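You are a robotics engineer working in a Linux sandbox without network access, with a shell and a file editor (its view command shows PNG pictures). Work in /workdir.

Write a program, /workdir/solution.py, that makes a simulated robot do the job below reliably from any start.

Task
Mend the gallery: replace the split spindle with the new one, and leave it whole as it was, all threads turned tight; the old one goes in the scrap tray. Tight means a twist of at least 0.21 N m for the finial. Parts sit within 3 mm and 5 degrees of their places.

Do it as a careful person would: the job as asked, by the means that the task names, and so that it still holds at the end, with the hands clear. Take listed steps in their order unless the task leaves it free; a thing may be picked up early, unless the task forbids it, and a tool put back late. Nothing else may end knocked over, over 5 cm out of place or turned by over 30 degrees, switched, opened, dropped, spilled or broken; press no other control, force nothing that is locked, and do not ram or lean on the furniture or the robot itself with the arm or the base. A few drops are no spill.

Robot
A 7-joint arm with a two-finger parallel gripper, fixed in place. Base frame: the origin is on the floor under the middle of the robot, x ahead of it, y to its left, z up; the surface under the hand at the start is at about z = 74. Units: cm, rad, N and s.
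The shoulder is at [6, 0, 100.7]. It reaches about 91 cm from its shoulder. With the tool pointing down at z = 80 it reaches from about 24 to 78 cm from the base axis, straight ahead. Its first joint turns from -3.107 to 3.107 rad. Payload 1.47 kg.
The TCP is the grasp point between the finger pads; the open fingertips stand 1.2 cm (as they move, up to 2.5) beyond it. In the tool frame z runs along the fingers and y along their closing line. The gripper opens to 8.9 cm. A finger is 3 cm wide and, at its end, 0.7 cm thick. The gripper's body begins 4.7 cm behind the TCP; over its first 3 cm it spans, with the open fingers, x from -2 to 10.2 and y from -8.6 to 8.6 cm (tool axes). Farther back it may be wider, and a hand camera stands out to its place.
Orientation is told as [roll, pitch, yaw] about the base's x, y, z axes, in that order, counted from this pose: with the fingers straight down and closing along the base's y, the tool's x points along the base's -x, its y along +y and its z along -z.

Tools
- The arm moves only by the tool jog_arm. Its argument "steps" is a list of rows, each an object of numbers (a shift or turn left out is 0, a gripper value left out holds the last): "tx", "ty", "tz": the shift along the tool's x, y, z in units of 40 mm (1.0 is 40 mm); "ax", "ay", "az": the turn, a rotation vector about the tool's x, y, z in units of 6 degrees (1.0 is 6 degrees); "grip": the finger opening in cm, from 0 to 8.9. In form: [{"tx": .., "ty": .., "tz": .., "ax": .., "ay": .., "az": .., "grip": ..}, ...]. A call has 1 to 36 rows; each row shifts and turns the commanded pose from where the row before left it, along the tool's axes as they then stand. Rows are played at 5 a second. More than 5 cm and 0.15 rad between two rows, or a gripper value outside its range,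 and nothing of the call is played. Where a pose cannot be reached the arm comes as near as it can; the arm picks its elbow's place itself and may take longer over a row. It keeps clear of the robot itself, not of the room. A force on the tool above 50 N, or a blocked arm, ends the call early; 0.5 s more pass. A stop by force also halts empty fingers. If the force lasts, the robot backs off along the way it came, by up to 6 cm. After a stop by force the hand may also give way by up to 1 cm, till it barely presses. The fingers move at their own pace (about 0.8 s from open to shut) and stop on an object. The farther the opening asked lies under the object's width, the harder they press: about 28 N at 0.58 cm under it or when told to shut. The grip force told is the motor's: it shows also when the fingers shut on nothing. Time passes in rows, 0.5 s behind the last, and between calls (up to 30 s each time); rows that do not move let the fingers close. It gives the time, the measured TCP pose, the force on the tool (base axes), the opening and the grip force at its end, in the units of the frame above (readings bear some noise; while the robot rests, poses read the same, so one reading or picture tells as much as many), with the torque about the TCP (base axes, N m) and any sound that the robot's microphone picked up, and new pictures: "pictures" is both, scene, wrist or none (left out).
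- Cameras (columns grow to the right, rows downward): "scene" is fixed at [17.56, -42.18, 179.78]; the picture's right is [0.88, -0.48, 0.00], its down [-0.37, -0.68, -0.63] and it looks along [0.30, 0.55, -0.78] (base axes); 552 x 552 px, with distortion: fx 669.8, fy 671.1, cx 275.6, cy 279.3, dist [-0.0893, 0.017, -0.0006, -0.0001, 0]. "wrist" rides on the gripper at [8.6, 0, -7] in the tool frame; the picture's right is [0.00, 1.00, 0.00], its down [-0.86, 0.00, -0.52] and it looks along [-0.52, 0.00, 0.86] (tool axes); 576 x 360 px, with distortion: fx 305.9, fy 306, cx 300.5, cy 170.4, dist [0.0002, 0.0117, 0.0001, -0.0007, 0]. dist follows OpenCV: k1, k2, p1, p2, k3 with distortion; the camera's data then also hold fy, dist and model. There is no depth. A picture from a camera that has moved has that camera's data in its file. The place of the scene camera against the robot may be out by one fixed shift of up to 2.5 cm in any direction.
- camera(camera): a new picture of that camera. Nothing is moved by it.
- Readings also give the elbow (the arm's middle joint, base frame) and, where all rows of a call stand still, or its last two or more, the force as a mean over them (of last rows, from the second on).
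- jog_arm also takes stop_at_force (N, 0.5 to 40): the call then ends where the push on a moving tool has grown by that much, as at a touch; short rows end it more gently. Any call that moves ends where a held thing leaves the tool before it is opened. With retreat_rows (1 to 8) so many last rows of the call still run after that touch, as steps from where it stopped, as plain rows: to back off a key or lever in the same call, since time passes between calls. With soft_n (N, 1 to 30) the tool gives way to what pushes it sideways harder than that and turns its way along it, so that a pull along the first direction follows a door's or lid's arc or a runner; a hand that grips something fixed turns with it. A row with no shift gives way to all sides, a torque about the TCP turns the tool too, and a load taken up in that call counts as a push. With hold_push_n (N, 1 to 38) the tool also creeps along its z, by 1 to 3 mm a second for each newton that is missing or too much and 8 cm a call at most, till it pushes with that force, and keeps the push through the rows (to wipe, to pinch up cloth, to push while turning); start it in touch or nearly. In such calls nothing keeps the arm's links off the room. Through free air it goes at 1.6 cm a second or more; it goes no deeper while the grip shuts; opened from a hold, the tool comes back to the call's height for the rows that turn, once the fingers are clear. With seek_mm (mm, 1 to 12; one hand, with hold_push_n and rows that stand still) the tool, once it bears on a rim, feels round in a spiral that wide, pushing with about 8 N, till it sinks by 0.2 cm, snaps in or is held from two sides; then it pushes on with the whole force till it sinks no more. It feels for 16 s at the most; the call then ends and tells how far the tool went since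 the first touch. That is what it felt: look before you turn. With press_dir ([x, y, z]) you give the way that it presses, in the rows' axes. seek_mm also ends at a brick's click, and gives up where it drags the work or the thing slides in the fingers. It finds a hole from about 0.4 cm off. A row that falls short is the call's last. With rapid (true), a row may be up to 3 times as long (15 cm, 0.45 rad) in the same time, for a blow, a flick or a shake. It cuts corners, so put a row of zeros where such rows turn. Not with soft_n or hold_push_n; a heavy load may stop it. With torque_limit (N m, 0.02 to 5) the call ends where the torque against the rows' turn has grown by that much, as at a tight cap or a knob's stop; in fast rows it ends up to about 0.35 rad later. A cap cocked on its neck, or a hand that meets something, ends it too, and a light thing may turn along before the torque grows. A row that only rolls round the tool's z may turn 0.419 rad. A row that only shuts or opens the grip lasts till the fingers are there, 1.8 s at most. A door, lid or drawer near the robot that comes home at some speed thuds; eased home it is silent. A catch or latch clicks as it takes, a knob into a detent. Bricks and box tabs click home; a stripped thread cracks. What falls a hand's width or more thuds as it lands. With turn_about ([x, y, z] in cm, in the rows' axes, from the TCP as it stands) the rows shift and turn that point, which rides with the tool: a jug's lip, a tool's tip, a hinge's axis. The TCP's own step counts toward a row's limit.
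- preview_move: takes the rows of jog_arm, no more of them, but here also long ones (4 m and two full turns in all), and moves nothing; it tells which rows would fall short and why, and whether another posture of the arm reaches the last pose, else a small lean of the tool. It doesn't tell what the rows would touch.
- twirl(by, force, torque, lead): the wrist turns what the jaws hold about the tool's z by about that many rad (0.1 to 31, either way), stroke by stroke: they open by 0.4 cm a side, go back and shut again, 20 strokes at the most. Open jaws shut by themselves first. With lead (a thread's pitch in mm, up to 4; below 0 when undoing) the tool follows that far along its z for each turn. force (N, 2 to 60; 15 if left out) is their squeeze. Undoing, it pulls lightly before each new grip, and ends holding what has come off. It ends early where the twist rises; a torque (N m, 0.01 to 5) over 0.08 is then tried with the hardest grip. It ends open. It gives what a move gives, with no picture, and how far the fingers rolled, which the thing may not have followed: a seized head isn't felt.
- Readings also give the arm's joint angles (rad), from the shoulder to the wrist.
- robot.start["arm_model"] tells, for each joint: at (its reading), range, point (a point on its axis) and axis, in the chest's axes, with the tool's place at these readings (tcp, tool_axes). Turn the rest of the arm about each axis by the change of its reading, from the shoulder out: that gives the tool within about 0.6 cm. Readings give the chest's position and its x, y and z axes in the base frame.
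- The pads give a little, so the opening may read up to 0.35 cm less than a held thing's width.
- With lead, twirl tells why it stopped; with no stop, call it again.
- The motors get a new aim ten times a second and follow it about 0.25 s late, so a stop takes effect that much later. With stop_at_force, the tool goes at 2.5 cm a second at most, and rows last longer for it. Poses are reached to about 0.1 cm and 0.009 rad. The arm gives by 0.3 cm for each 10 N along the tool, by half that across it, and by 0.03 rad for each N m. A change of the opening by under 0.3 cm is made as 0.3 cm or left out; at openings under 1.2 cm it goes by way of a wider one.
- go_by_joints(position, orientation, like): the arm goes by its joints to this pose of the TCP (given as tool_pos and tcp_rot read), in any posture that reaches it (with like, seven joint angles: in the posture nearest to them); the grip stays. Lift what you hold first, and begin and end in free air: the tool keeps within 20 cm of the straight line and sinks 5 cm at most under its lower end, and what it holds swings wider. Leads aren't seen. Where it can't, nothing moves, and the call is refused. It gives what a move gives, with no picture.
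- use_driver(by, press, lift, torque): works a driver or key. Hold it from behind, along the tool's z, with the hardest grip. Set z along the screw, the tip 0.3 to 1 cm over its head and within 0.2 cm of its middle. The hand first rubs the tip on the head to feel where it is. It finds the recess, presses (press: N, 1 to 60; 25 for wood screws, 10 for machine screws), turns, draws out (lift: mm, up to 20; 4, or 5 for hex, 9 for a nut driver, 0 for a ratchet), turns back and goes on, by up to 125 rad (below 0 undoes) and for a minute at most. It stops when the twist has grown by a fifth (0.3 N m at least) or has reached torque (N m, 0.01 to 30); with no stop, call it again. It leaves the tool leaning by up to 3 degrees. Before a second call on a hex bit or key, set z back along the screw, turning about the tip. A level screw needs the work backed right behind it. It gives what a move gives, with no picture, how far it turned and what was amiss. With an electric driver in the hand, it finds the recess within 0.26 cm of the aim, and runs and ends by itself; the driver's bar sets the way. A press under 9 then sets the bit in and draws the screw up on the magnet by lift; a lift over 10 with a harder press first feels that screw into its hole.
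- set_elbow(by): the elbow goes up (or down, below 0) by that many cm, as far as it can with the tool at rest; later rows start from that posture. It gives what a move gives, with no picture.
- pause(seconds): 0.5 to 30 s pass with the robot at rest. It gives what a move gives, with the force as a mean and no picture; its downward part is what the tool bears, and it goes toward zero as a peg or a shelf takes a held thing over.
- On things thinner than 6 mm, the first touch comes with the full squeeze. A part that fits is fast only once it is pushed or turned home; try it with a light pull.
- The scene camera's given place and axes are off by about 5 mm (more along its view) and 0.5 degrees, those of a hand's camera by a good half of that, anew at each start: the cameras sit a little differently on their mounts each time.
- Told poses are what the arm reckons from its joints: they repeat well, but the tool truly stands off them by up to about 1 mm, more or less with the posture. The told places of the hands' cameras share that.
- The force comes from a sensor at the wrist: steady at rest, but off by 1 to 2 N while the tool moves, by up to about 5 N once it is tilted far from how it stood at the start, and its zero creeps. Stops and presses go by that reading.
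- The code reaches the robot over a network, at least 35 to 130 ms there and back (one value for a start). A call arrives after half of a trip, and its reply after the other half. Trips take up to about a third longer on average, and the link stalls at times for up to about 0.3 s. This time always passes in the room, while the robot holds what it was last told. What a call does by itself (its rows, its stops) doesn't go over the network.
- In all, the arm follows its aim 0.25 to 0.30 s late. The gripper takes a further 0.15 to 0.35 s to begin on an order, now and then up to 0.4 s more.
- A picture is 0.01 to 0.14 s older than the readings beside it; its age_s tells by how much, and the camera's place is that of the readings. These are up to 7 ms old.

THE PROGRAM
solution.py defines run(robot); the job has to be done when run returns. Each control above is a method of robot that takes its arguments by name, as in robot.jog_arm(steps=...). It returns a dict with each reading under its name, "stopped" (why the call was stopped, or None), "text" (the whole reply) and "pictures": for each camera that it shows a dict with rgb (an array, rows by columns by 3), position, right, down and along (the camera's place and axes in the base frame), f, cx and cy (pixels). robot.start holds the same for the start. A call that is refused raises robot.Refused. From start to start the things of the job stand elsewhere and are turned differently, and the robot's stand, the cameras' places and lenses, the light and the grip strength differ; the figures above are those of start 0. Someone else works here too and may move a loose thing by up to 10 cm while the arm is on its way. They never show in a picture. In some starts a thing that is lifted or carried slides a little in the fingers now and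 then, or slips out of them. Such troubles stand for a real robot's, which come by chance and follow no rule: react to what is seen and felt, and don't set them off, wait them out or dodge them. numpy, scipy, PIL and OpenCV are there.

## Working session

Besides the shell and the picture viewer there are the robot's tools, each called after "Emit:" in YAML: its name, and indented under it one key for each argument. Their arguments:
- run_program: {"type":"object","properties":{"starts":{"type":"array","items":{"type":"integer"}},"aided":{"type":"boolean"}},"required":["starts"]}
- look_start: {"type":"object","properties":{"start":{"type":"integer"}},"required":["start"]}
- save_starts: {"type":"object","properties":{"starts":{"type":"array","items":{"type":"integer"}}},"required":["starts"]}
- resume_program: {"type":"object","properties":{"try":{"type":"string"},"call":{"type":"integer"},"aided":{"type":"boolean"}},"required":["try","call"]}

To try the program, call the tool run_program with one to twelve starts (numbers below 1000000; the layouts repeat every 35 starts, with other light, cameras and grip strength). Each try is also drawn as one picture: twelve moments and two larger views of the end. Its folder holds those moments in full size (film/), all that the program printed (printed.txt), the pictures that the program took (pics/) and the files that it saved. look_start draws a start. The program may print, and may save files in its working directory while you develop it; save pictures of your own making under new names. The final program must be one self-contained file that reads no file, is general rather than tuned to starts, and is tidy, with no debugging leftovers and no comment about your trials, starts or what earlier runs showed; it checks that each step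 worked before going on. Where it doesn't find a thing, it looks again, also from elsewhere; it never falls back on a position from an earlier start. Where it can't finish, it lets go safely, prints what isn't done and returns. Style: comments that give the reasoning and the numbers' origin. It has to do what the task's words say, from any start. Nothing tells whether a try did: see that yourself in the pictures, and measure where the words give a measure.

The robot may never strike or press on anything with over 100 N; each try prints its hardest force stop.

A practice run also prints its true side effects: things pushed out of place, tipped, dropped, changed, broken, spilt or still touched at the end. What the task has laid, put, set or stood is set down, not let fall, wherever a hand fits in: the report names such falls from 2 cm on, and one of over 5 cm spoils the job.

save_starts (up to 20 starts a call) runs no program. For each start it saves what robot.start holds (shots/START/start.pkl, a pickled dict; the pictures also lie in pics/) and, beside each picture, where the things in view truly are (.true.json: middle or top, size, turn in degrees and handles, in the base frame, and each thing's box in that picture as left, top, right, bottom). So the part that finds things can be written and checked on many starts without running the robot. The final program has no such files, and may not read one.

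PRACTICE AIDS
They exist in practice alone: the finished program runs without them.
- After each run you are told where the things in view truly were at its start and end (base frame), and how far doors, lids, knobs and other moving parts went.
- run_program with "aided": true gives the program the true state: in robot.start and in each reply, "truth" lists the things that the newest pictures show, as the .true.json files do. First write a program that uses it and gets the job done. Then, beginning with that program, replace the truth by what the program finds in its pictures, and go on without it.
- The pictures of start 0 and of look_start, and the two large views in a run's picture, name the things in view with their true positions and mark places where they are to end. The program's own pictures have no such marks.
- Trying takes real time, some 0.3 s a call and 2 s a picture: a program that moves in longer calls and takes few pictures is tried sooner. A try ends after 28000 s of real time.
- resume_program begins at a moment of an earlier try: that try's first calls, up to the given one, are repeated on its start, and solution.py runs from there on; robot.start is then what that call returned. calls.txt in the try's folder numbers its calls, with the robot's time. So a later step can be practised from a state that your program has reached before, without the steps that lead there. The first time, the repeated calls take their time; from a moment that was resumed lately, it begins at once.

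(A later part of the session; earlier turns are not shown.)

View /tmp/b.png

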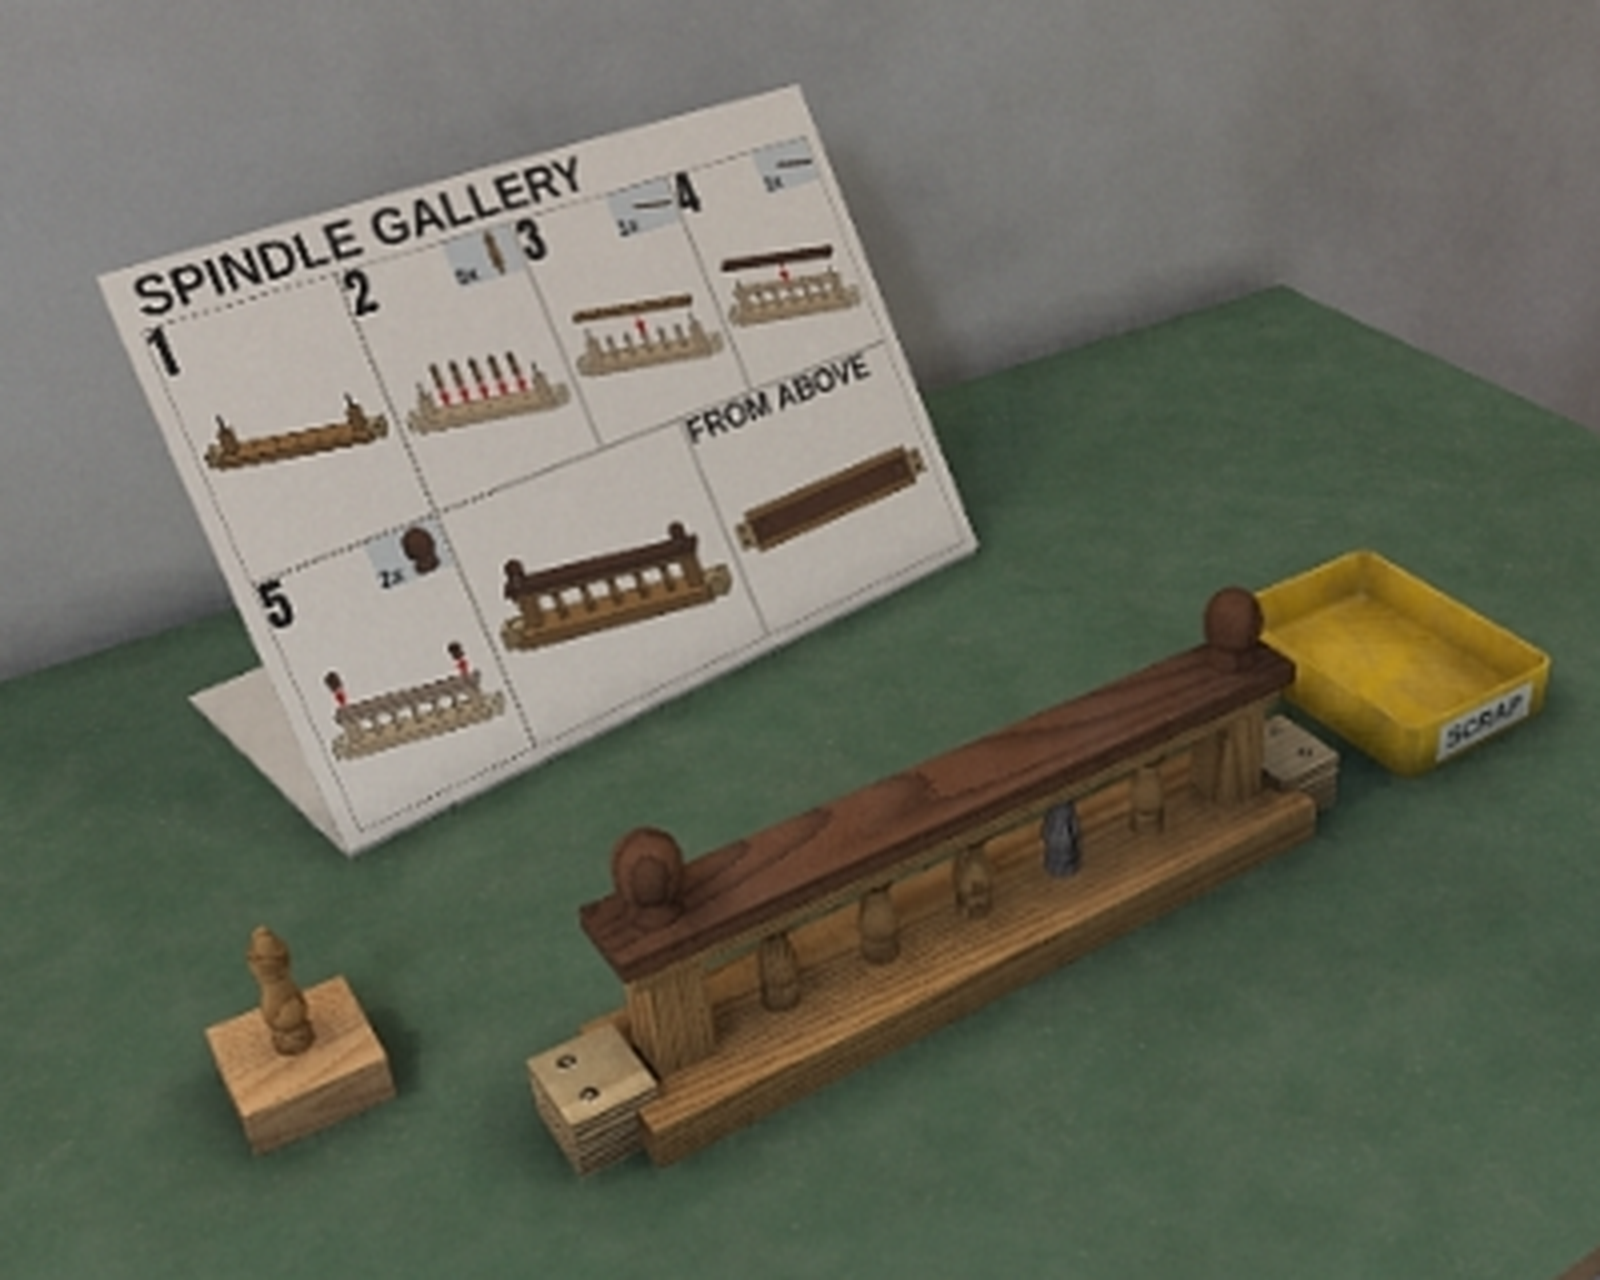

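```bash
cd /workdir && cat > summ2.py <<'E'
import pickle, json, numpy as np
for s in range(40):
    st=pickle.load(open(f'shots/{s}/start.pkl','rb'))
    th=json.load(open(f'shots/{s}/pics/000_scene.true.json'))['things']
    am=st['arm_model']
    ch=np.array(st['chest position']); 
    sh=ch+np.array(st['chest axes']).T@np.array(am['point'][0])
    r=lambda p:round(float(np.hypot(*(np.array(p)-sh)[:2])),1)
    fin=[r(t['centre']) for t in th if t['name']=='finial']
    sp=[r(t['centre']) for t in th if t['name']=='spindle' and t['centre'][2]>78.6]
    print(s,ch,np.round(sh,1),st['chest axes'][0],fin,sp,st['joint angles'])
E
python3 summ2.py
```

```text
0 [-1.0000e-02 -0.0000e+00  1.0069e+02] [  6.   -0.  100.7] [1.0, -0.0002, 0.0] [65.8, 49.7] [75.3] [0.803, -0.199, -0.003, 1.885, -0.002, 1.456, -2.335]
1 [0.0000e+00 2.0000e-02 1.0071e+02] [  6.    0.  100.7] [1.0, -0.0002, 0.0] [69.3, 51.5] [76.6] [1.239, 0.103, 0.023, 1.55, -0.003, 1.489, -1.878]
2 [2.000e-02 0.000e+00 1.007e+02] [  6.    0.  100.7] [1.0, 0.0002, 0.0] [71.1, 53.4] [80.6] [-0.489, -0.089, 0.077, 1.766, 0.007, 1.464, 2.728]
3 [1.0000e-02 1.0000e-02 1.0069e+02] [  6.    0.  100.7] [1.0, -0.0002, 0.0] [62.3, 44.9] [65.3] [1.47, -0.757, -0.878, 2.093, -0.557, 1.59, -2.402]
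4 [-0.0000e+00 -1.0000e-02  1.0068e+02] [  6.   -0.  100.7] [1.0, -0.0002, 0.0] [62.4, 48.3] [67.8] [1.122, -0.632, -0.44, 2.112, -0.255, 1.613, -2.395]
5 [  0.   -0.  100.7] [  6.   -0.  100.7] [1.0, -0.0002, 0.0] [72.8, 56.1] [82.4] [0.719, -0.208, 0.038, 1.93, 0.007, 1.417, -2.384]
6 [-0.0000e+00  1.0000e-02  1.0069e+02] [  6.    0.  100.7] [1.0, -0.0002, 0.0] [69.3, 51.5] [79.8] [1.194, -0.84, -0.757, 1.962, -0.555, 1.819, -2.662]
7 [-1.0000e-02  0.0000e+00  1.0069e+02] [  6.    0.  100.7] [1.0, 0.0002, 0.0] [71.1, 53.4] [81.4] [-0.89, 0.038, -0.012, 1.457, 0.0, 1.648, 2.239]
8 [-2.000e-02  3.000e-02  1.007e+02] [  6.    0.  100.7] [1.0, -0.0002, 0.0] [69.4, 54.4] [75.4] [1.15, -0.482, -0.456, 1.927, -0.206, 1.651, -2.417]
9 [  0.   -0.  100.7] [  6.   -0.  100.7] [1.0, -0.0002, 0.0] [69.4, 54.4] [81.4] [1.424, -0.778, -0.791, 1.998, -0.529, 1.726, -2.431]
10 [2.000e-02 1.000e-02 1.007e+02] [  6.    0.  100.7] [1.0, 0.0002, 0.0] [58.1, 48.7] [57.6] [-0.538, -0.049, 0.016, 1.805, 0.0, 1.384, 2.62]
11 [-1.000e-02  1.000e-02  1.007e+02] [  6.    0.  100.7] [1.0, -0.0002, 0.0] [66.1, 47.0] [82.2] [1.309, -0.806, -0.745, 2.053, -0.517, 1.723, -2.487]
12 [ 2.0000e-02 -0.0000e+00  1.0071e+02] [  6.   -0.  100.7] [1.0, -0.0002, 0.0] [67.4, 57.3] [76.2] [0.946, -0.248, -0.337, 1.983, -0.082, 1.393, -2.508]
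13 [ 1.0000e-02 -0.0000e+00  1.0068e+02] [  6.   -0.  100.7] [1.0, -0.0002, 0.0] [72.8, 56.1] [65.1] [1.478, -0.681, -0.941, 1.993, -0.534, 1.59, -2.494]
14 [ 1.0000e-02 -1.0000e-02  1.0071e+02] [  6.   -0.  100.7] [1.0, -0.0002, 0.0] [72.8, 56.1] [71.6] [0.958, -0.267, -0.337, 1.986, -0.089, 1.407, -2.494]
15 [-1.000e-02  2.000e-02  1.007e+02] [  6.    0.  100.7] [1.0, -0.0002, 0.0] [62.3, 44.9] [72.8] [1.068, -0.136, 0.016, 1.817, 0.002, 1.461, -2.058]
16 [1.0000e-02 2.0000e-02 1.0072e+02] [  6.    0.  100.7] [1.0, -0.0002, 0.0] [62.3, 44.9] [73.6] [-1.587, -0.843, 0.904, 2.136, 0.628, 1.606, 2.281]
17 [ -0.     0.   100.69] [  6.   -0.  100.7] [1.0, -0.0002, 0.0] [55.3, 42.4] [61.5] [0.824, -0.218, -0.175, 1.862, -0.038, 1.494, -2.485]
18 [1.000e-02 2.000e-02 1.007e+02] [  6.    0.  100.7] [1.0, -0.0002, 0.0] [69.4, 54.4] [80.8] [0.826, -0.166, 0.0, 1.714, 0.0, 1.593, -2.316]
19 [-1.0000e-02 -2.0000e-02  1.0069e+02] [  6.   -0.  100.7] [1.0, -0.0002, 0.0] [63.3, 52.4] [75.8] [0.836, -0.311, -0.122, 1.805, -0.037, 1.646, -2.423]
20 [-2.0000e-02 -1.0000e-02  1.0068e+02] [  6.   -0.  100.7] [1.0, 0.0, 0.0] [69.3, 59.2] [82.1] [-0.6, -0.291, 0.161, 1.819, 0.045, 1.613, 2.697]
21 [ 0.000e+00 -2.000e-02  1.007e+02] [  6.   -0.  100.7] [1.0, -0.0002, 0.0] [65.8, 49.7] [76.4] [1.227, -0.044, 0.016, 1.827, 0.0, 1.356, -1.899]
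22 [-1.0000e-02  0.0000e+00  1.0068e+02] [  6.    0.  100.7] [1.0, 0.0002, 0.0] [71.1, 53.4] [66.0] [1.41, -0.969, -0.73, 2.023, -0.614, 1.88, -2.41]
23 [-1.0000e-02 -1.0000e-02  1.0071e+02] [  6.   -0.  100.7] [1.0, -0.0002, 0.0] [73.3, 59.2] [85.4] [1.508, -0.572, -0.916, 1.801, -0.449, 1.7, -2.529]
24 [-3.000e-02 -1.000e-02  1.007e+02] [  6.   -0.  100.7] [1.0, -0.0002, 0.0] [73.3, 59.2] [82.1] [1.178, -0.258, 0.009, 1.876, 0.003, 1.524, -1.955]
25 [1.0000e-02 1.0000e-02 1.0071e+02] [  6.    0.  100.7] [1.0, -0.0002, 0.0] [72.8, 56.1] [64.0] [1.552, -0.579, -0.955, 1.901, -0.464, 1.599, -2.47]
26 [-0.000e+00 -1.000e-02  1.007e+02] [  6.   -0.  100.7] [1.0, -0.0002, 0.0] [66.1, 47.0] [60.2] [1.405, -0.707, -0.707, 1.874, -0.45, 1.815, -2.428]
27 [ -0.   -0.  100.7] [  6.   -0.  100.7] [1.0, -0.0002, 0.0] [72.8, 56.1] [75.5] [0.885, -0.152, 0.003, 1.688, 0.0, 1.609, -2.253]
28 [1.000e-02 0.000e+00 1.007e+02] [  6.   -0.  100.7] [1.0, -0.0002, 0.0] [71.7, 62.3] [75.0] [1.028, 0.026, 0.012, 1.613, 0.0, 1.501, -2.1]
29 [-1.0000e-02 -1.0000e-02  1.0069e+02] [  6.   -0.  100.7] [1.0, -0.0002, 0.0] [69.4, 54.4] [64.5] [1.548, -0.527, -0.934, 1.785, -0.419, 1.679, -2.505]
30 [-2.0000e-02  1.0000e-02  1.0071e+02] [  6.    0.  100.7] [1.0, -0.0002, 0.0] [66.2, 53.2] [77.3] [-1.419, -0.862, 0.515, 2.026, 0.405, 1.885, 2.208]
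31 [ 1.0000e-02 -1.0000e-02  1.0072e+02] [  6.   -0.  100.7] [1.0, -0.0002, 0.0] [62.4, 48.3] [65.9] [-1.536, -0.845, 0.883, 2.142, 0.62, 1.616, 2.314]
32 [  0.    0.  100.7] [  6.   -0.  100.7] [1.0, -0.0002, 0.0] [55.3, 42.4] [57.8] [0.733, -0.218, -0.054, 1.957, -0.012, 1.405, -2.459]
33 [0.0000e+00 1.0000e-02 1.0071e+02] [  6.    0.  100.7] [1.0, -0.0002, 0.0] [66.2, 53.1] [62.5] [1.377, -0.73, -0.714, 1.906, -0.466, 1.803, -2.452]
34 [ -0.    0.  100.7] [  6.   -0.  100.7] [1.0, -0.0002, 0.0] [63.2, 52.3] [58.1] [-1.634, -0.892, 0.679, 2.035, 0.531, 1.834, 2.128]
35 [0.000e+00 1.000e-02 1.007e+02] [  6.    0.  100.7] [1.0, -0.0002, 0.0] [65.8, 49.6] [75.3] [1.264, -0.3, 0.01, 1.81, 0.003, 1.632, -1.866]
36 [1.0000e-02 1.0000e-02 1.0071e+02] [  6.    0.  100.7] [1.0, 0.0, 0.0] [69.3, 51.5] [76.6] [0.757, -0.22, -0.108, 1.906, -0.021, 1.456, -2.491]
37 [-2.000e-02 -2.000e-02  1.007e+02] [  6.   -0.  100.7] [1.0, 0.0, 0.0] [71.2, 53.4] [80.6] [1.431, -1.051, -0.848, 2.197, -0.721, 1.745, -2.374]
38 [-1.0000e-02  0.0000e+00  1.0069e+02] [  6.    0.  100.7] [1.0, 0.0, 0.0] [62.3, 45.0] [65.3] [-0.574, -0.281, 0.271, 2.033, 0.075, 1.381, 2.812]
39 [ 2.000e-02 -1.000e-02  1.007e+02] [  6.   -0.  100.7] [1.0, -0.0002, 0.0] [62.4, 48.3] [67.8] [1.335, -0.838, -0.689, 1.92, -0.518, 1.883, -2.487]
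```

```bash
mkdir -p /workdir/dev && cd /workdir/dev && cat > xlib.py <<'E'
import numpy as np, pickle, json
from scipy.spatial.transform import Rotation as Rot
R0=np.diag([-1.,1.,-1.])
def rot_of(r): return Rot.from_euler('xyz',r['tcp_rot']).as_matrix()@R0
def rpy_of(R): return Rot.from_matrix(R@R0).as_euler('xyz')
def frame(az,lean=0.0):
    """tool x toward azimuth az; fingers lean toward az by lean"""
    d=np.array([np.cos(az),np.sin(az),0]); up=np.array([0,0,1.])
    z=-up*np.cos(lean)+d*np.sin(lean); x=d*np.cos(lean)+up*np.sin(lean)
    return np.column_stack([x,np.cross(z,x),z])
class Arm:
    def __init__(s,robot):
        s.rb=robot; s.r=robot.start; s.n=0
    @property
    def p(s): return np.array(s.r['tool_pos'])
    @property
    def R(s): return rot_of(s.r)
    def log(s,tag):
        r=s.r
        print(tag,'t',r['t'],'p',r['tool_pos'],'rot',r['tcp_rot'],'F',r['ft_force'],'M',r['moment'],'gap',r['finger_gap'],'gf',r['grip_force'],'q',r['joint angles'],'STOP' if r['stopped'] else '',r['stopped'] or '')
        extra=[l for l in r['text'].split('\n') if l.split(':')[0] not in ('t','tool_pos','tcp_rot','ft_force','moment','finger_gap','grip_force','joint angles','elbow','chest position','chest axes','pictures')]
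        if extra: print('    ',extra)
    def rows(s,p,R,step=3.0,turn=0.12,p0=None,R0_=None):
        p0=s.p if p0 is None else p0; Ra=s.R if R0_ is None else R0_
        rv=Rot.from_matrix(Ra.T@R).as_rotvec(); d=np.array(p)-p0
        n=int(max(1,np.ceil(np.linalg.norm(d)/step),np.ceil(np.linalg.norm(rv)/turn)))
        out=[]
        for i in range(n):
            t=(Ra@Rot.from_rotvec(rv*i/n).as_matrix()).T@d/n/4; a=np.degrees(rv/n)/6
            out.append(dict(tx=t[0],ty=t[1],tz=t[2],ax=a[0],ay=a[1],az=a[2]))
        return out
    def jog(s,rows,tag='jog',**k):
        k.setdefault('pictures','none')
        s.r=s.rb.jog_arm(steps=[{a:float(b) for a,b in r.items()} for r in rows],**k); s.log(tag); return s.r
    def move(s,p,R=None,step=3.0,grip=None,tag='move',**k):
        R=s.R if R is None else R
        rows=s.rows(p,R,step)
        if grip is not None: rows[0]['grip']=grip
        while rows:
            s.jog(rows[:36],tag,**k); rows=rows[36:]
            if s.r['stopped']: break
        return s.r
    def grip(s,g): return s.jog([dict(grip=g),dict(tx=0),dict(tx=0)],'grip')
    def joints(s,p,R,like=None):
        k={} if like is None else dict(like=[float(x) for x in like])
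        s.r=s.rb.go_by_joints(position=[float(x) for x in p],orientation=[float(x) for x in rpy_of(R)],**k); s.log('joints')
    def pic(s,cam='wrist'):
        r=s.rb.camera(camera=cam)
        return r
E
cat > e1.py <<'E'
def run(robot):
    a=Arm(robot)
    az=np.arctan2(31,47)
    a.joints([45,28,104],frame(0),like=[az,0,0,1.5,0,1.5,az])
    r=a.pic(); print(r.keys()); print(r['text']); a.pic('scene')
    a.move([60,31,100],frame(0)); a.pic()
    a.move([60,31,100],frame(0)); 
    a.move([50,31,100],frame(0,np.radians(31))); a.pic()
    a.move([41,26,88],frame(0,np.radians(80))); a.pic()
    a.move([44,16,84],frame(0,np.radians(85))); a.pic()
    a.move([44,26,84],frame(0,np.radians(85))); a.pic()
    a.move([45,26,100],frame(0,np.radians(40)))
    a.move([60,31,98],frame(0,np.radians(85))); a.pic()
    a.move([53,16,98],frame(0)); a.pic()
    a.move([53,16,91],frame(0),grip=4.5); a.pic()
    a.move([53,16,86.8],frame(0),step=1,stop_at_force=5); a.pic(); a.pic('scene')
    a.r=robot.twirl(by=-31,force=30,lead=-1.5); a.log('twirl'); a.pic(); a.pic('scene')
E
cat xlib.py e1.py > ../solution.py
```

```text
(no output)
```

Emit:
run_program:
  starts: [0]
  aided: true

```text
start 0: the program ran to its end; ended at 94 s after 27 calls; force stops 0; side effects: none; picture: runs/004_start0/film.png
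truly, at the start (base frame, cm): spindle middle [53.0, 41.0, 78.5], turned -90.0 degrees; spindle middle [53.0, 36.0, 78.5], turned -90.0 degrees; spindle middle [53.0, 31.0, 78.5], turned -90.0 degrees; spindle middle [60.9, 51.5, 78.7], turned -111.0 degrees; spindle middle [53.0, 21.0, 78.5], turned -90.0 degrees; top rail middle [53.0, 31.0, 82.0], turned -90.0 degrees; capping middle [53.0, 31.0, 83.2], turned -90.0 degrees; finial middle [53.0, 46.0, 85.7], turned -90.0 degrees; finial middle [53.0, 16.0, 85.7], turned -90.0 degrees; split spindle middle [53.0, 26.0, 78.5], turned -90.0 degrees; scrap tray top [57.0, 1.0, 74.4], turned -90.0 degrees
truly, at the end (base frame, cm): spindle middle [53.0, 36.0, 78.5], turned -90.0 degrees; spindle middle [53.0, 31.0, 78.5], turned -90.0 degrees; spindle middle [60.9, 51.5, 78.7], turned -111.0 degrees; spindle middle [53.0, 21.0, 78.5], turned -90.0 degrees; top rail middle [53.0, 31.0, 82.0], turned -90.0 degrees; capping middle [53.0, 31.0, 83.2], turned -90.0 degrees; finial middle [53.0, 46.0, 85.7], turned -90.0 degrees; finial middle [53.0, 16.0, 86.0], turned 90.0 degrees; split spindle middle [53.0, 26.0, 78.5], turned -90.0 degrees; scrap tray top [57.0, 1.0, 74.4], turned -90.0 degrees; scrap tray middle [57.0, 1.0, 75.7], turned -90.0 degrees; leaflet middle [87.8, 19.3, 87.3], turned -90.0 degrees; spindle block middle [60.9, 51.5, 75.2], turned -106.0 degrees
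91, 0.529]  
     ["joints allow a turn about the tool's z of: [2.618, -3.84]"]
move t 8.8 p [49.9, 31.0, 100.0] rot [0.007, 0.543, -3.138] F [-0.2, -0.7, 0.4] M [0.1, 0.01, 0.05] gap 8.88 gf 0.1 q [0.674, -0.047, 0.038, 2.155, -0.562, 0.689, 1.089]  
     ["joints allow a turn about the tool's z of: [1.92, -4.014]"]
move t 11.1 p [41.02, 26.02, 88.0] rot [-0.023, 1.395, 3.126] F [0.2, -0.3, 0.0] M [0.03, -0.01, 0.07] gap 8.88 gf 0.0 q [0.747, 0.101, 0.351, 2.719, -1.983, 1.283, 2.827]  
     ["joints allow a turn about the tool's z of: [0.175, -5.76]"]
move t 12.7 p [43.91, 16.01, 84.03] rot [0.035, 1.485, -3.116] F [0.1, -0.6, 0.8] M [0.01, 0.09, 0.1] gap 8.88 gf 0.0 q [0.45, 0.272, 0.37, 2.866, -2.323, 1.541, 3.056]  
     ["joints allow a turn about the tool's z of: [0.0, -6.109]"]
move t 14.3 p [44.0, 25.99, 84.01] rot [0.029, 1.485, -3.11] F [0.1, -0.5, 0.8] M [0.02, 0.07, 0.09] gap 8.88 gf 0.0 q [0.559, 0.408, 0.475, 2.628, -2.145, 1.56, 2.918]  
     ["joints allow a turn about the tool's z of: [0.175, -5.934]"]
move t 16.4 p [45.03, 26.0, 100.05] rot [-0.005, 0.697, 3.135] F [0.4, -0.5, 0.3] M [0.07, 0.06, 0.06] gap 8.88 gf 0.1 q [0.504, -0.328, 0.187, 2.484, -0.756, 0.548, 1.274]  
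     ["joints allow a turn about the tool's z of: [2.269, -4.538]"]
move t 18.5 p [60.04, 31.08, 97.94] rot [0.0, 1.482, -3.14] F [0.1, -0.8, 0.5] M [0.03, 0.04, 0.12] gap 8.88 gf 0.1 q [0.353, 0.271, 0.405, 2.197, -2.253, 1.066, 2.545]  
     ["joints allow a turn about the tool's z of: [0.524, -5.585]"]
move t 21.8 p [52.95, 15.88, 98.09] rot [-0.004, 0.002, 3.138] F [-0.1, -0.5, -0.2] M [0.04, -0.01, -0.02] gap 8.88 gf 0.1 q [0.14, 0.077, 0.19, 1.913, -0.012, 1.15, 0.339]  
     ["joints allow a turn about the tool's z of: [2.618, -3.316]"]
move t 23.6 p [52.96, 16.0, 90.97] rot [0.007, 0.002, 3.14] F [-0.1, -0.2, 0.0] M [0.03, -0.02, 0.0] gap 4.51 gf 0.1 q [0.148, 0.15, 0.19, 2.033, -0.044, 0.962, 0.363]  
     ["joints allow a turn about the tool's z of: [2.618, -3.491]"]
move t 26.0 p [53.09, 16.01, 86.79] rot [0.002, -0.005, -3.135] F [-0.2, -0.1, 0.2] M [0.01, -0.03, 0.0] gap 4.51 gf 0.1 q [0.148, 0.218, 0.187, 2.075, -0.054, 0.859, 0.36]  
     ["joints allow a turn about the tool's z of: [2.793, -3.491]"]
twirl t 93.6 p [53.0, 16.07, 87.16] rot [-0.016, -0.002, 0.012] F [-0.1, 0.0, -0.3] M [0.0, -0.01, 0.0] gap 4.08 gf 0.0 q [-0.124, 0.23, 0.48, 2.073, -0.159, 0.873, -2.707]  
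     ['mean force: [-0.06, 0.03, -0.24]', 'fingers rolled: -15.708', 'strokes: 6']
```

```bash
cd /workdir/runs/004_start0 && ls . pics; head -c 2500 printed.txt; cat calls.txt; cat > /workdir/dev/mont.py <<'E'
import sys,glob
from PIL import Image, ImageDraw
def mont(files,out,cols=3,scale=1.0):
    ims=[Image.open(f).convert('RGB') for f in files]
    w=int(max(i.width for i in ims)*scale); h=int(max(i.height for i in ims)*scale)
    W=Image.new('RGB',(w*cols,h*((len(ims)+cols-1)//cols)))
    for k,(i,f) in enumerate(zip(ims,files)):
        i=i.resize((int(i.width*scale),int(i.height*scale)),Image.LANCZOS)
        ImageDraw.Draw(i).text((3,3),'/'.join(f.split('/')[-3:]).replace('/pics',''),fill=(255,255,0))
        W.paste(i,((k%cols)*w,(k//cols)*h))
    W.save(out)
if __name__=='__main__':
    mont(sys.argv[3:],'/tmp/m.png',int(sys.argv[1]),float(sys.argv[2]))
E
python3 /workdir/dev/mont.py 3 1.1 pics/*wrist.png
```

```text
.:
calls.txt
film
film.png
pics
printed.txt
solution.py

pics:
000_scene.json
000_scene.png
000_wrist.json
000_wrist.png
002_wrist.json
002_wrist.png
003_scene.json
003_scene.png
005_wrist.json
005_wrist.png
008_wrist.json
008_wrist.png
011_wrist.json
011_wrist.png
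013_wrist.json
013_wrist.png
015_wrist.json
015_wrist.png
019_wrist.json
019_wrist.png
022_wrist.json
022_wrist.png
024_wrist.json
024_wrist.png
026_wrist.json
026_wrist.png
027_scene.json
027_scene.png
030_wrist.json
030_wrist.png
031_scene.json
031_scene.png
joints t 4.1 p [45.02, 28.0, 103.99] rot [-0.002, 0.0, 3.142] F [0.0, -0.1, -0.1] M [0.02, 0.0, -0.01] gap 8.88 gf 0.1 q [0.559, 0.002, 0.063, 1.829, 0.0, 1.309, 0.623]  
dict_keys(['stopped', 'text', 'taken', 'truth', 'pictures'])
taken
move t 6.1 p [60.05, 30.99, 99.97] rot [-0.002, -0.002, -3.141] F [0.2, -0.2, 0.2] M [0.02, 0.01, 0.0] gap 8.88 gf 0.0 q [0.499, 0.543, 0.031, 1.206, -0.014, 1.393, 0.529]  
     ["joints allow a turn about the tool's z of: [2.618, -3.84]"]
move t 7.0 p [59.99, 31.0, 99.99] rot [-0.002, 0.0, -3.141] F [0.0, 0.0, 0.0] M [0.0, -0.02, 0.0] gap 8.88 gf 0.0 q [0.499, 0.539, 0.031, 1.211, -0.016, 1.391, 0.529]  
     ["joints allow a turn about the tool's z of: [2.618, -3.84]"]
move t 8.8 p [49.9, 31.0, 100.0] rot [0.007, 0.543, -3.138] F [-0.2, -0.7, 0.4] M [0.1, 0.01, 0.05] gap 8.88 gf 0.1 q [0.674, -0.047, 0.038, 2.155, -0.562, 0.689, 1.089]  
     ["joints allow a turn about the tool's z of: [1.92, -4.014]"]
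move t 11.1 p [41.02, 26.02, 88.0] rot [-0.023, 1.395, 3.126] F [0.2, -0.3, 0.0] M [0.03, -0.01, 0.07] gap 8.88 gf 0.0 q [0.747, 0.101, 0.351, 2.719, -1.983, 1.283, 2.827]  
     ["joints allow a turn about the tool's z of: [0.175, -5.76]"]
move t 12.7 p [43.91, 16.01, 84.03] rot [0.035, 1.485, -3.116] F [0.1, -0.6, 0.8] M [0.01, 0.09, 0.1] gap 8.88 gf 0.0 q [0.45, 0.272, 0.37, 2.866, -2.323, 1.541, 3.056]  
     ["joints allow a turn about the tool's z of: [0.0, -6.109]"]
move t 14.3 p [44.0, 25.99, 84.01] rot [0.029, 1.485, -3.11] F [0.1, -0.5, 0.8] M [0.02, 0.07, 0.09] gap 8.88 gf 0.0 q [0.559, 0.408, 0.475, 2.628, -2.145, 1.56, 2.918]  
     ["joints allow a turn about the tool's z of: [0.175, -5.934]"]
move t 16.4 p [45.03, 26.0, 100.05] rot [-0.005, 0.697, 3.135] F [0.4, -0.5, 0.3] M [0.07, 0.06, 0.06] gap 8.88 gf 0.1 q [0.504, -0.328, 0.187, 2.484, -0.756, 0.548, 1.274]  
     ["joints allow a turn about the tool's z of: [2.269, -4.538]"]
move t 18.5 p [60.04, 31.08, 97.94] rot [0.0, 1.482, -3.14] F [0.1, -0.8, 0.5] M [0.03, 0.04, 0.12] gap 8.88 gf 0.1 q [0.353, 0.271, 0.405, 2.197, -2.253, 1.066, 2.545]  
     ["joints allow a turn about the tool's z of: [0.524, -5.585]"]
move t 21.8 p [52.95, 15.88, 98.09] rot [-0.004, 0.002, 3.138] F [-0.1, -0.5, -0.2] M [0.04, -0.01, -0.02] gap 8.88 gf 0.1 q [0.14, 0.077, 0.19, 1.913, -0.012, 1.15, 0.339]  
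     ["joints allow a turn about the tool's z of: [2.618, -3.316]"]
move t 23.6 p [52.96, 16.0, 90.97] rot [0.007, 0.002, 3.14] F [-0.1, -0.2, 0.0] M [0.03, -0.02, 0.0] gap1 4.1 s go_by_joints
2 4.2 s camera
3 4.2 s camera
4 6.1 s jog_arm
5 6.1 s camera
6 7.0 s jog_arm
7 8.8 s jog_arm
8 8.9 s camera
9 11.1 s jog_arm
10 11.1 s camera
11 12.7 s jog_arm
12 12.7 s camera
13 14.3 s jog_arm
14 14.3 s camera
15 16.4 s jog_arm
16 18.5 s jog_arm
17 18.6 s camera
18 21.8 s jog_arm
19 21.9 s camera
20 23.6 s jog_arm
21 23.7 s camera
22 26.0 s jog_arm
23 26.0 s camera
24 26.1 s camera
25 93.6 s twirl
26 93.7 s camera
27 93.8 s camera
```

View /tmp/m.png

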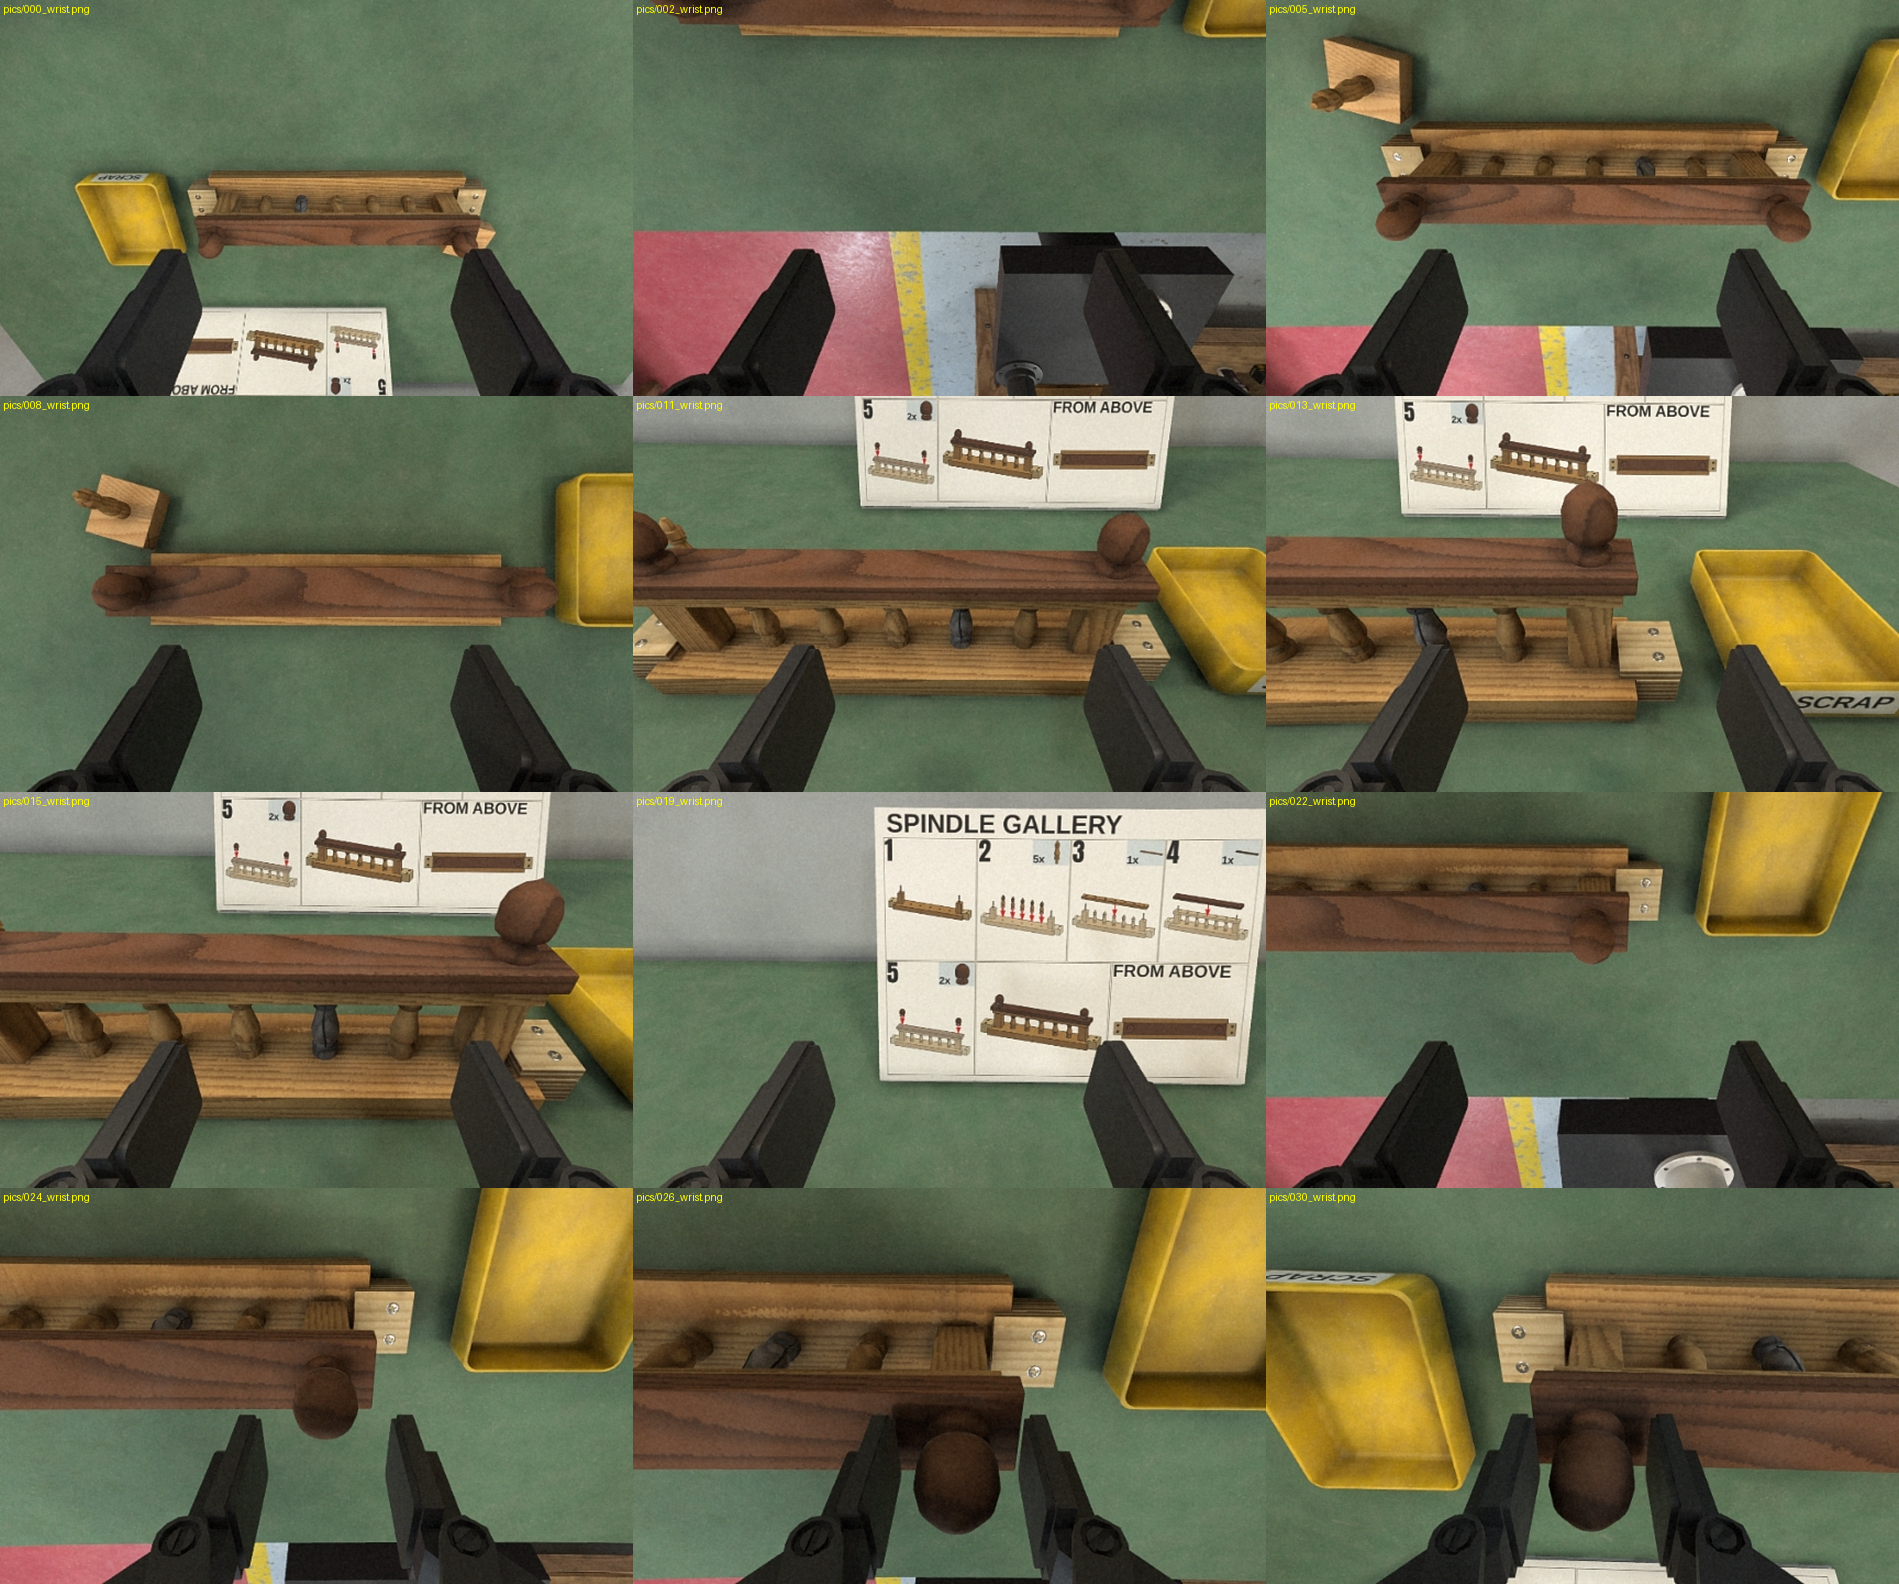

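```bash
cd /workdir/dev && cat > e2.py <<'E'
def run(robot):
    a=Arm(robot)
    for i in range(4):
        a.r=robot.twirl(by=-31,force=30,lead=-1.25); a.log('twirl'); r=a.pic()
        print([t for t in r['truth'] if t['name']=='finial'] if isinstance(r['truth'],list) else r['truth'])
        if a.r['grip_force']>3: break
    a.move(a.p+[0,0,4],step=0.5); r=a.pic(); a.pic('scene')
    print(r['truth'])
E
cat xlib.py e2.py > ../solution.py
```

```text
(no output)
```

Emit:
resume_program:
  try: "runs/004_start0"
  call: 25
  aided: true

```text
start 0: the program ran to its end; ended at 219 s after 7 calls; force stops 0; side effects: gallery finial2 is still touched; picture: runs/005_start0/film.png
truly, at the start (base frame, cm): spindle middle [53.0, 41.0, 78.5], turned -90.0 degrees; spindle middle [53.0, 36.0, 78.5], turned -90.0 degrees; spindle middle [53.0, 31.0, 78.5], turned -90.0 degrees; spindle middle [60.9, 51.5, 78.7], turned -111.0 degrees; spindle middle [53.0, 21.0, 78.5], turned -90.0 degrees; top rail middle [53.0, 31.0, 82.0], turned -90.0 degrees; capping middle [53.0, 31.0, 83.2], turned -90.0 degrees; finial middle [53.0, 46.0, 85.7], turned -90.0 degrees; finial middle [53.0, 16.0, 85.7], turned -90.0 degrees; split spindle middle [53.0, 26.0, 78.5], turned -90.0 degrees; scrap tray top [57.0, 1.0, 74.4], turned -90.0 degrees
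truly, at the end (base frame, cm): spindle middle [53.0, 41.0, 78.5], turned -90.0 degrees; spindle middle [53.0, 36.0, 78.5], turned -90.0 degrees; spindle middle [53.0, 31.0, 78.5], turned -90.0 degrees; spindle middle [53.0, 21.0, 78.5], turned -90.0 degrees; capping middle [53.0, 31.0, 83.2], turned -90.0 degrees; finial middle [53.1, 16.0, 90.9], turned 88.0 degrees; split spindle middle [53.0, 26.0, 78.5], turned -90.0 degrees; scrap tray top [57.0, 1.0, 74.4], turned -90.0 degrees; scrap tray middle [57.0, 1.0, 75.7], turned -90.0 degrees; leaflet middle [87.8, 19.3, 87.3], turned -90.0 degrees
28.1 q [-0.103, 0.208, 0.449, 2.066, -0.112, 0.892, -2.752] STOP it has come off its thread and is still held
     ['fingers rolled: -12.566', 'strokes: 5', 'stopped: it has come off its thread and is still held']
[{'name': 'finial', 'centre': [53.0, 46.0, 85.7], 'size': [2.8, 2.7, 3.9], 'yaw': -90.0, 'tilt': 0, 'foot_top_z': [83.8, 87.7]}, {'name': 'finial', 'centre': [53.0, 15.9, 86.9], 'size': [2.8, 2.7, 3.9], 'yaw': 88.0, 'tilt': 1, 'foot_top_z': [84.9, 88.8]}]
move t 219.0 p [52.99, 16.05, 92.17] rot [0.002, 0.0, 0.019] F [0.0, 0.2, -0.5] M [-0.03, 0.01, -0.01] gap 2.76 gf 27.6 q [-0.11, 0.148, 0.457, 2.012, -0.075, 0.997, -2.777]  
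     ["joints allow a turn about the tool's z of: [5.934, -0.349]"]
[{'name': 'spindle', 'centre': [53.0, 41.0, 78.5], 'size': [1.8, 1.8, 7.8], 'yaw': -90.0, 'tilt': 0, 'foot_top_z': [74.6, 82.4]}, {'name': 'spindle', 'centre': [53.0, 36.0, 78.5], 'size': [1.8, 1.8, 7.8], 'yaw': -90.0, 'tilt': 0, 'foot_top_z': [74.6, 82.4]}, {'name': 'spindle', 'centre': [53.0, 31.0, 78.5], 'size': [1.8, 1.8, 7.8], 'yaw': -90.0, 'tilt': 0, 'foot_top_z': [74.6, 82.4]}, {'name': 'spindle', 'centre': [60.9, 51.5, 78.7], 'size': [1.8, 1.8, 7.8], 'yaw': -111.0, 'tilt': 0, 'foot_top_z': [74.8, 82.6]}, {'name': 'spindle', 'centre': [53.0, 21.0, 78.5], 'size': [1.8, 1.8, 7.8], 'yaw': -90.0, 'tilt': 0, 'foot_top_z': [74.6, 82.4]}, {'name': 'top rail', 'centre': [53.0, 31.0, 82.0], 'size': [33.6, 3.0, 1.2], 'yaw': -90.0, 'tilt': 0, 'foot_top_z': [81.4, 82.6]}, {'name': 'capping', 'centre': [53.0, 31.0, 83.2], 'size': [34.8, 4.0, 1.2], 'yaw': -90.0, 'tilt': 0, 'foot_top_z': [82.6, 83.8]}, {'name': 'finial', 'centre': [53.0, 46.0, 85.7], 'size': [2.8, 2.7, 3.9], 'yaw': -90.0, 'tilt': 0, 'foot_top_z': [83.8, 87.7]}, {'name': 'finial', 'centre': [53.1, 16.0, 90.9], 'size': [2.8, 2.7, 3.9], 'yaw': 88.0, 'tilt': 1, 'foot_top_z': [88.9, 92.8]}, {'name': 'split spindle', 'centre': [53.0, 26.0, 78.5], 'size': [1.8, 1.8, 7.8], 'yaw': -90.0, 'tilt': 0, 'foot_top_z': [74.6, 82.4]}, {'name': 'scrap tray', 'top': [57.0, 1.0, 74.4], 'size': [10.4, 14.4], 'yaw': -90.0}, {'name': 'scrap tray', 'centre': [57.0, 1.0, 75.7], 'size': [11.0, 15.0, 3.5], 'yaw': -90.0, 'tilt': 0, 'foot_top_z': [74.0, 77.5]}, {'name': 'leaflet', 'centre': [87.8, 19.3, 87.3], 'size': [42.0, 19.3, 26.5], 'yaw': -90.0, 'tilt': 0, 'foot_top_z': [74.0, 100.5]}, {'name': 'spindle block', 'centre': [60.9, 51.5, 75.2], 'size': [6.0, 6.0, 2.4], 'yaw':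 -106.0, 'tilt': 0, 'foot_top_z': [74.0, 76.4]}]
```

```bash
cd /workdir/runs/005_start0 && cut -c1-420 printed.txt | head -8; cat calls.txt | tail -9; python3 /workdir/dev/mont.py 2 1.5 pics/*.png
```

```text
twirl t 157.0 p [52.97, 16.04, 87.47] rot [0.007, -0.007, 0.023] F [-0.1, 0.1, -0.3] M [0.0, -0.01, -0.01] gap 4.08 gf 0.0 q [-0.117, 0.215, 0.464, 2.084, -0.12, 0.86, -2.749]  
     ['mean force: [-0.01, -0.06, -0.24]', 'fingers rolled: -12.566', 'strokes: 5']
[{'name': 'finial', 'centre': [53.0, 46.0, 85.7], 'size': [2.8, 2.7, 3.9], 'yaw': -90.0, 'tilt': 0, 'foot_top_z': [83.8, 87.7]}, {'name': 'finial', 'centre': [53.0, 16.0, 86.2], 'size': [2.8, 2.7, 3.9], 'yaw': 89.0, 'tilt': 0, 'foot_top_z': [84.2, 88.1]}]
twirl t 216.8 p [53.01, 16.01, 88.17] rot [0.002, 0.002, 0.021] F [-0.3, 0.3, -0.4] M [-0.02, 0.01, 0.0] gap 2.76 gf 28.1 q [-0.103, 0.208, 0.449, 2.066, -0.112, 0.892, -2.752] STOP it has come off its thread and is still held
     ['fingers rolled: -12.566', 'strokes: 5', 'stopped: it has come off its thread and is still held']
[{'name': 'finial', 'centre': [53.0, 46.0, 85.7], 'size': [2.8, 2.7, 3.9], 'yaw': -90.0, 'tilt': 0, 'foot_top_z': [83.8, 87.7]}, {'name': 'finial', 'centre': [53.0, 15.9, 86.9], 'size': [2.8, 2.7, 3.9], 'yaw': 88.0, 'tilt': 1, 'foot_top_z': [84.9, 88.8]}]
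move t 219.0 p [52.99, 16.05, 92.17] rot [0.002, 0.0, 0.019] F [0.0, 0.2, -0.5] M [-0.03, 0.01, -0.01] gap 2.76 gf 27.6 q [-0.11, 0.148, 0.457, 2.012, -0.075, 0.997, -2.777]  
     ["joints allow a turn about the tool's z of: [5.934, -0.349]"]
24 26.1 s camera
25 93.6 s twirl
26 157.0 s twirl
27 157.1 s camera
28 216.8 s twirl
29 216.8 s camera
30 219.0 s jog_arm
31 219.1 s camera
32 219.2 s camera
```

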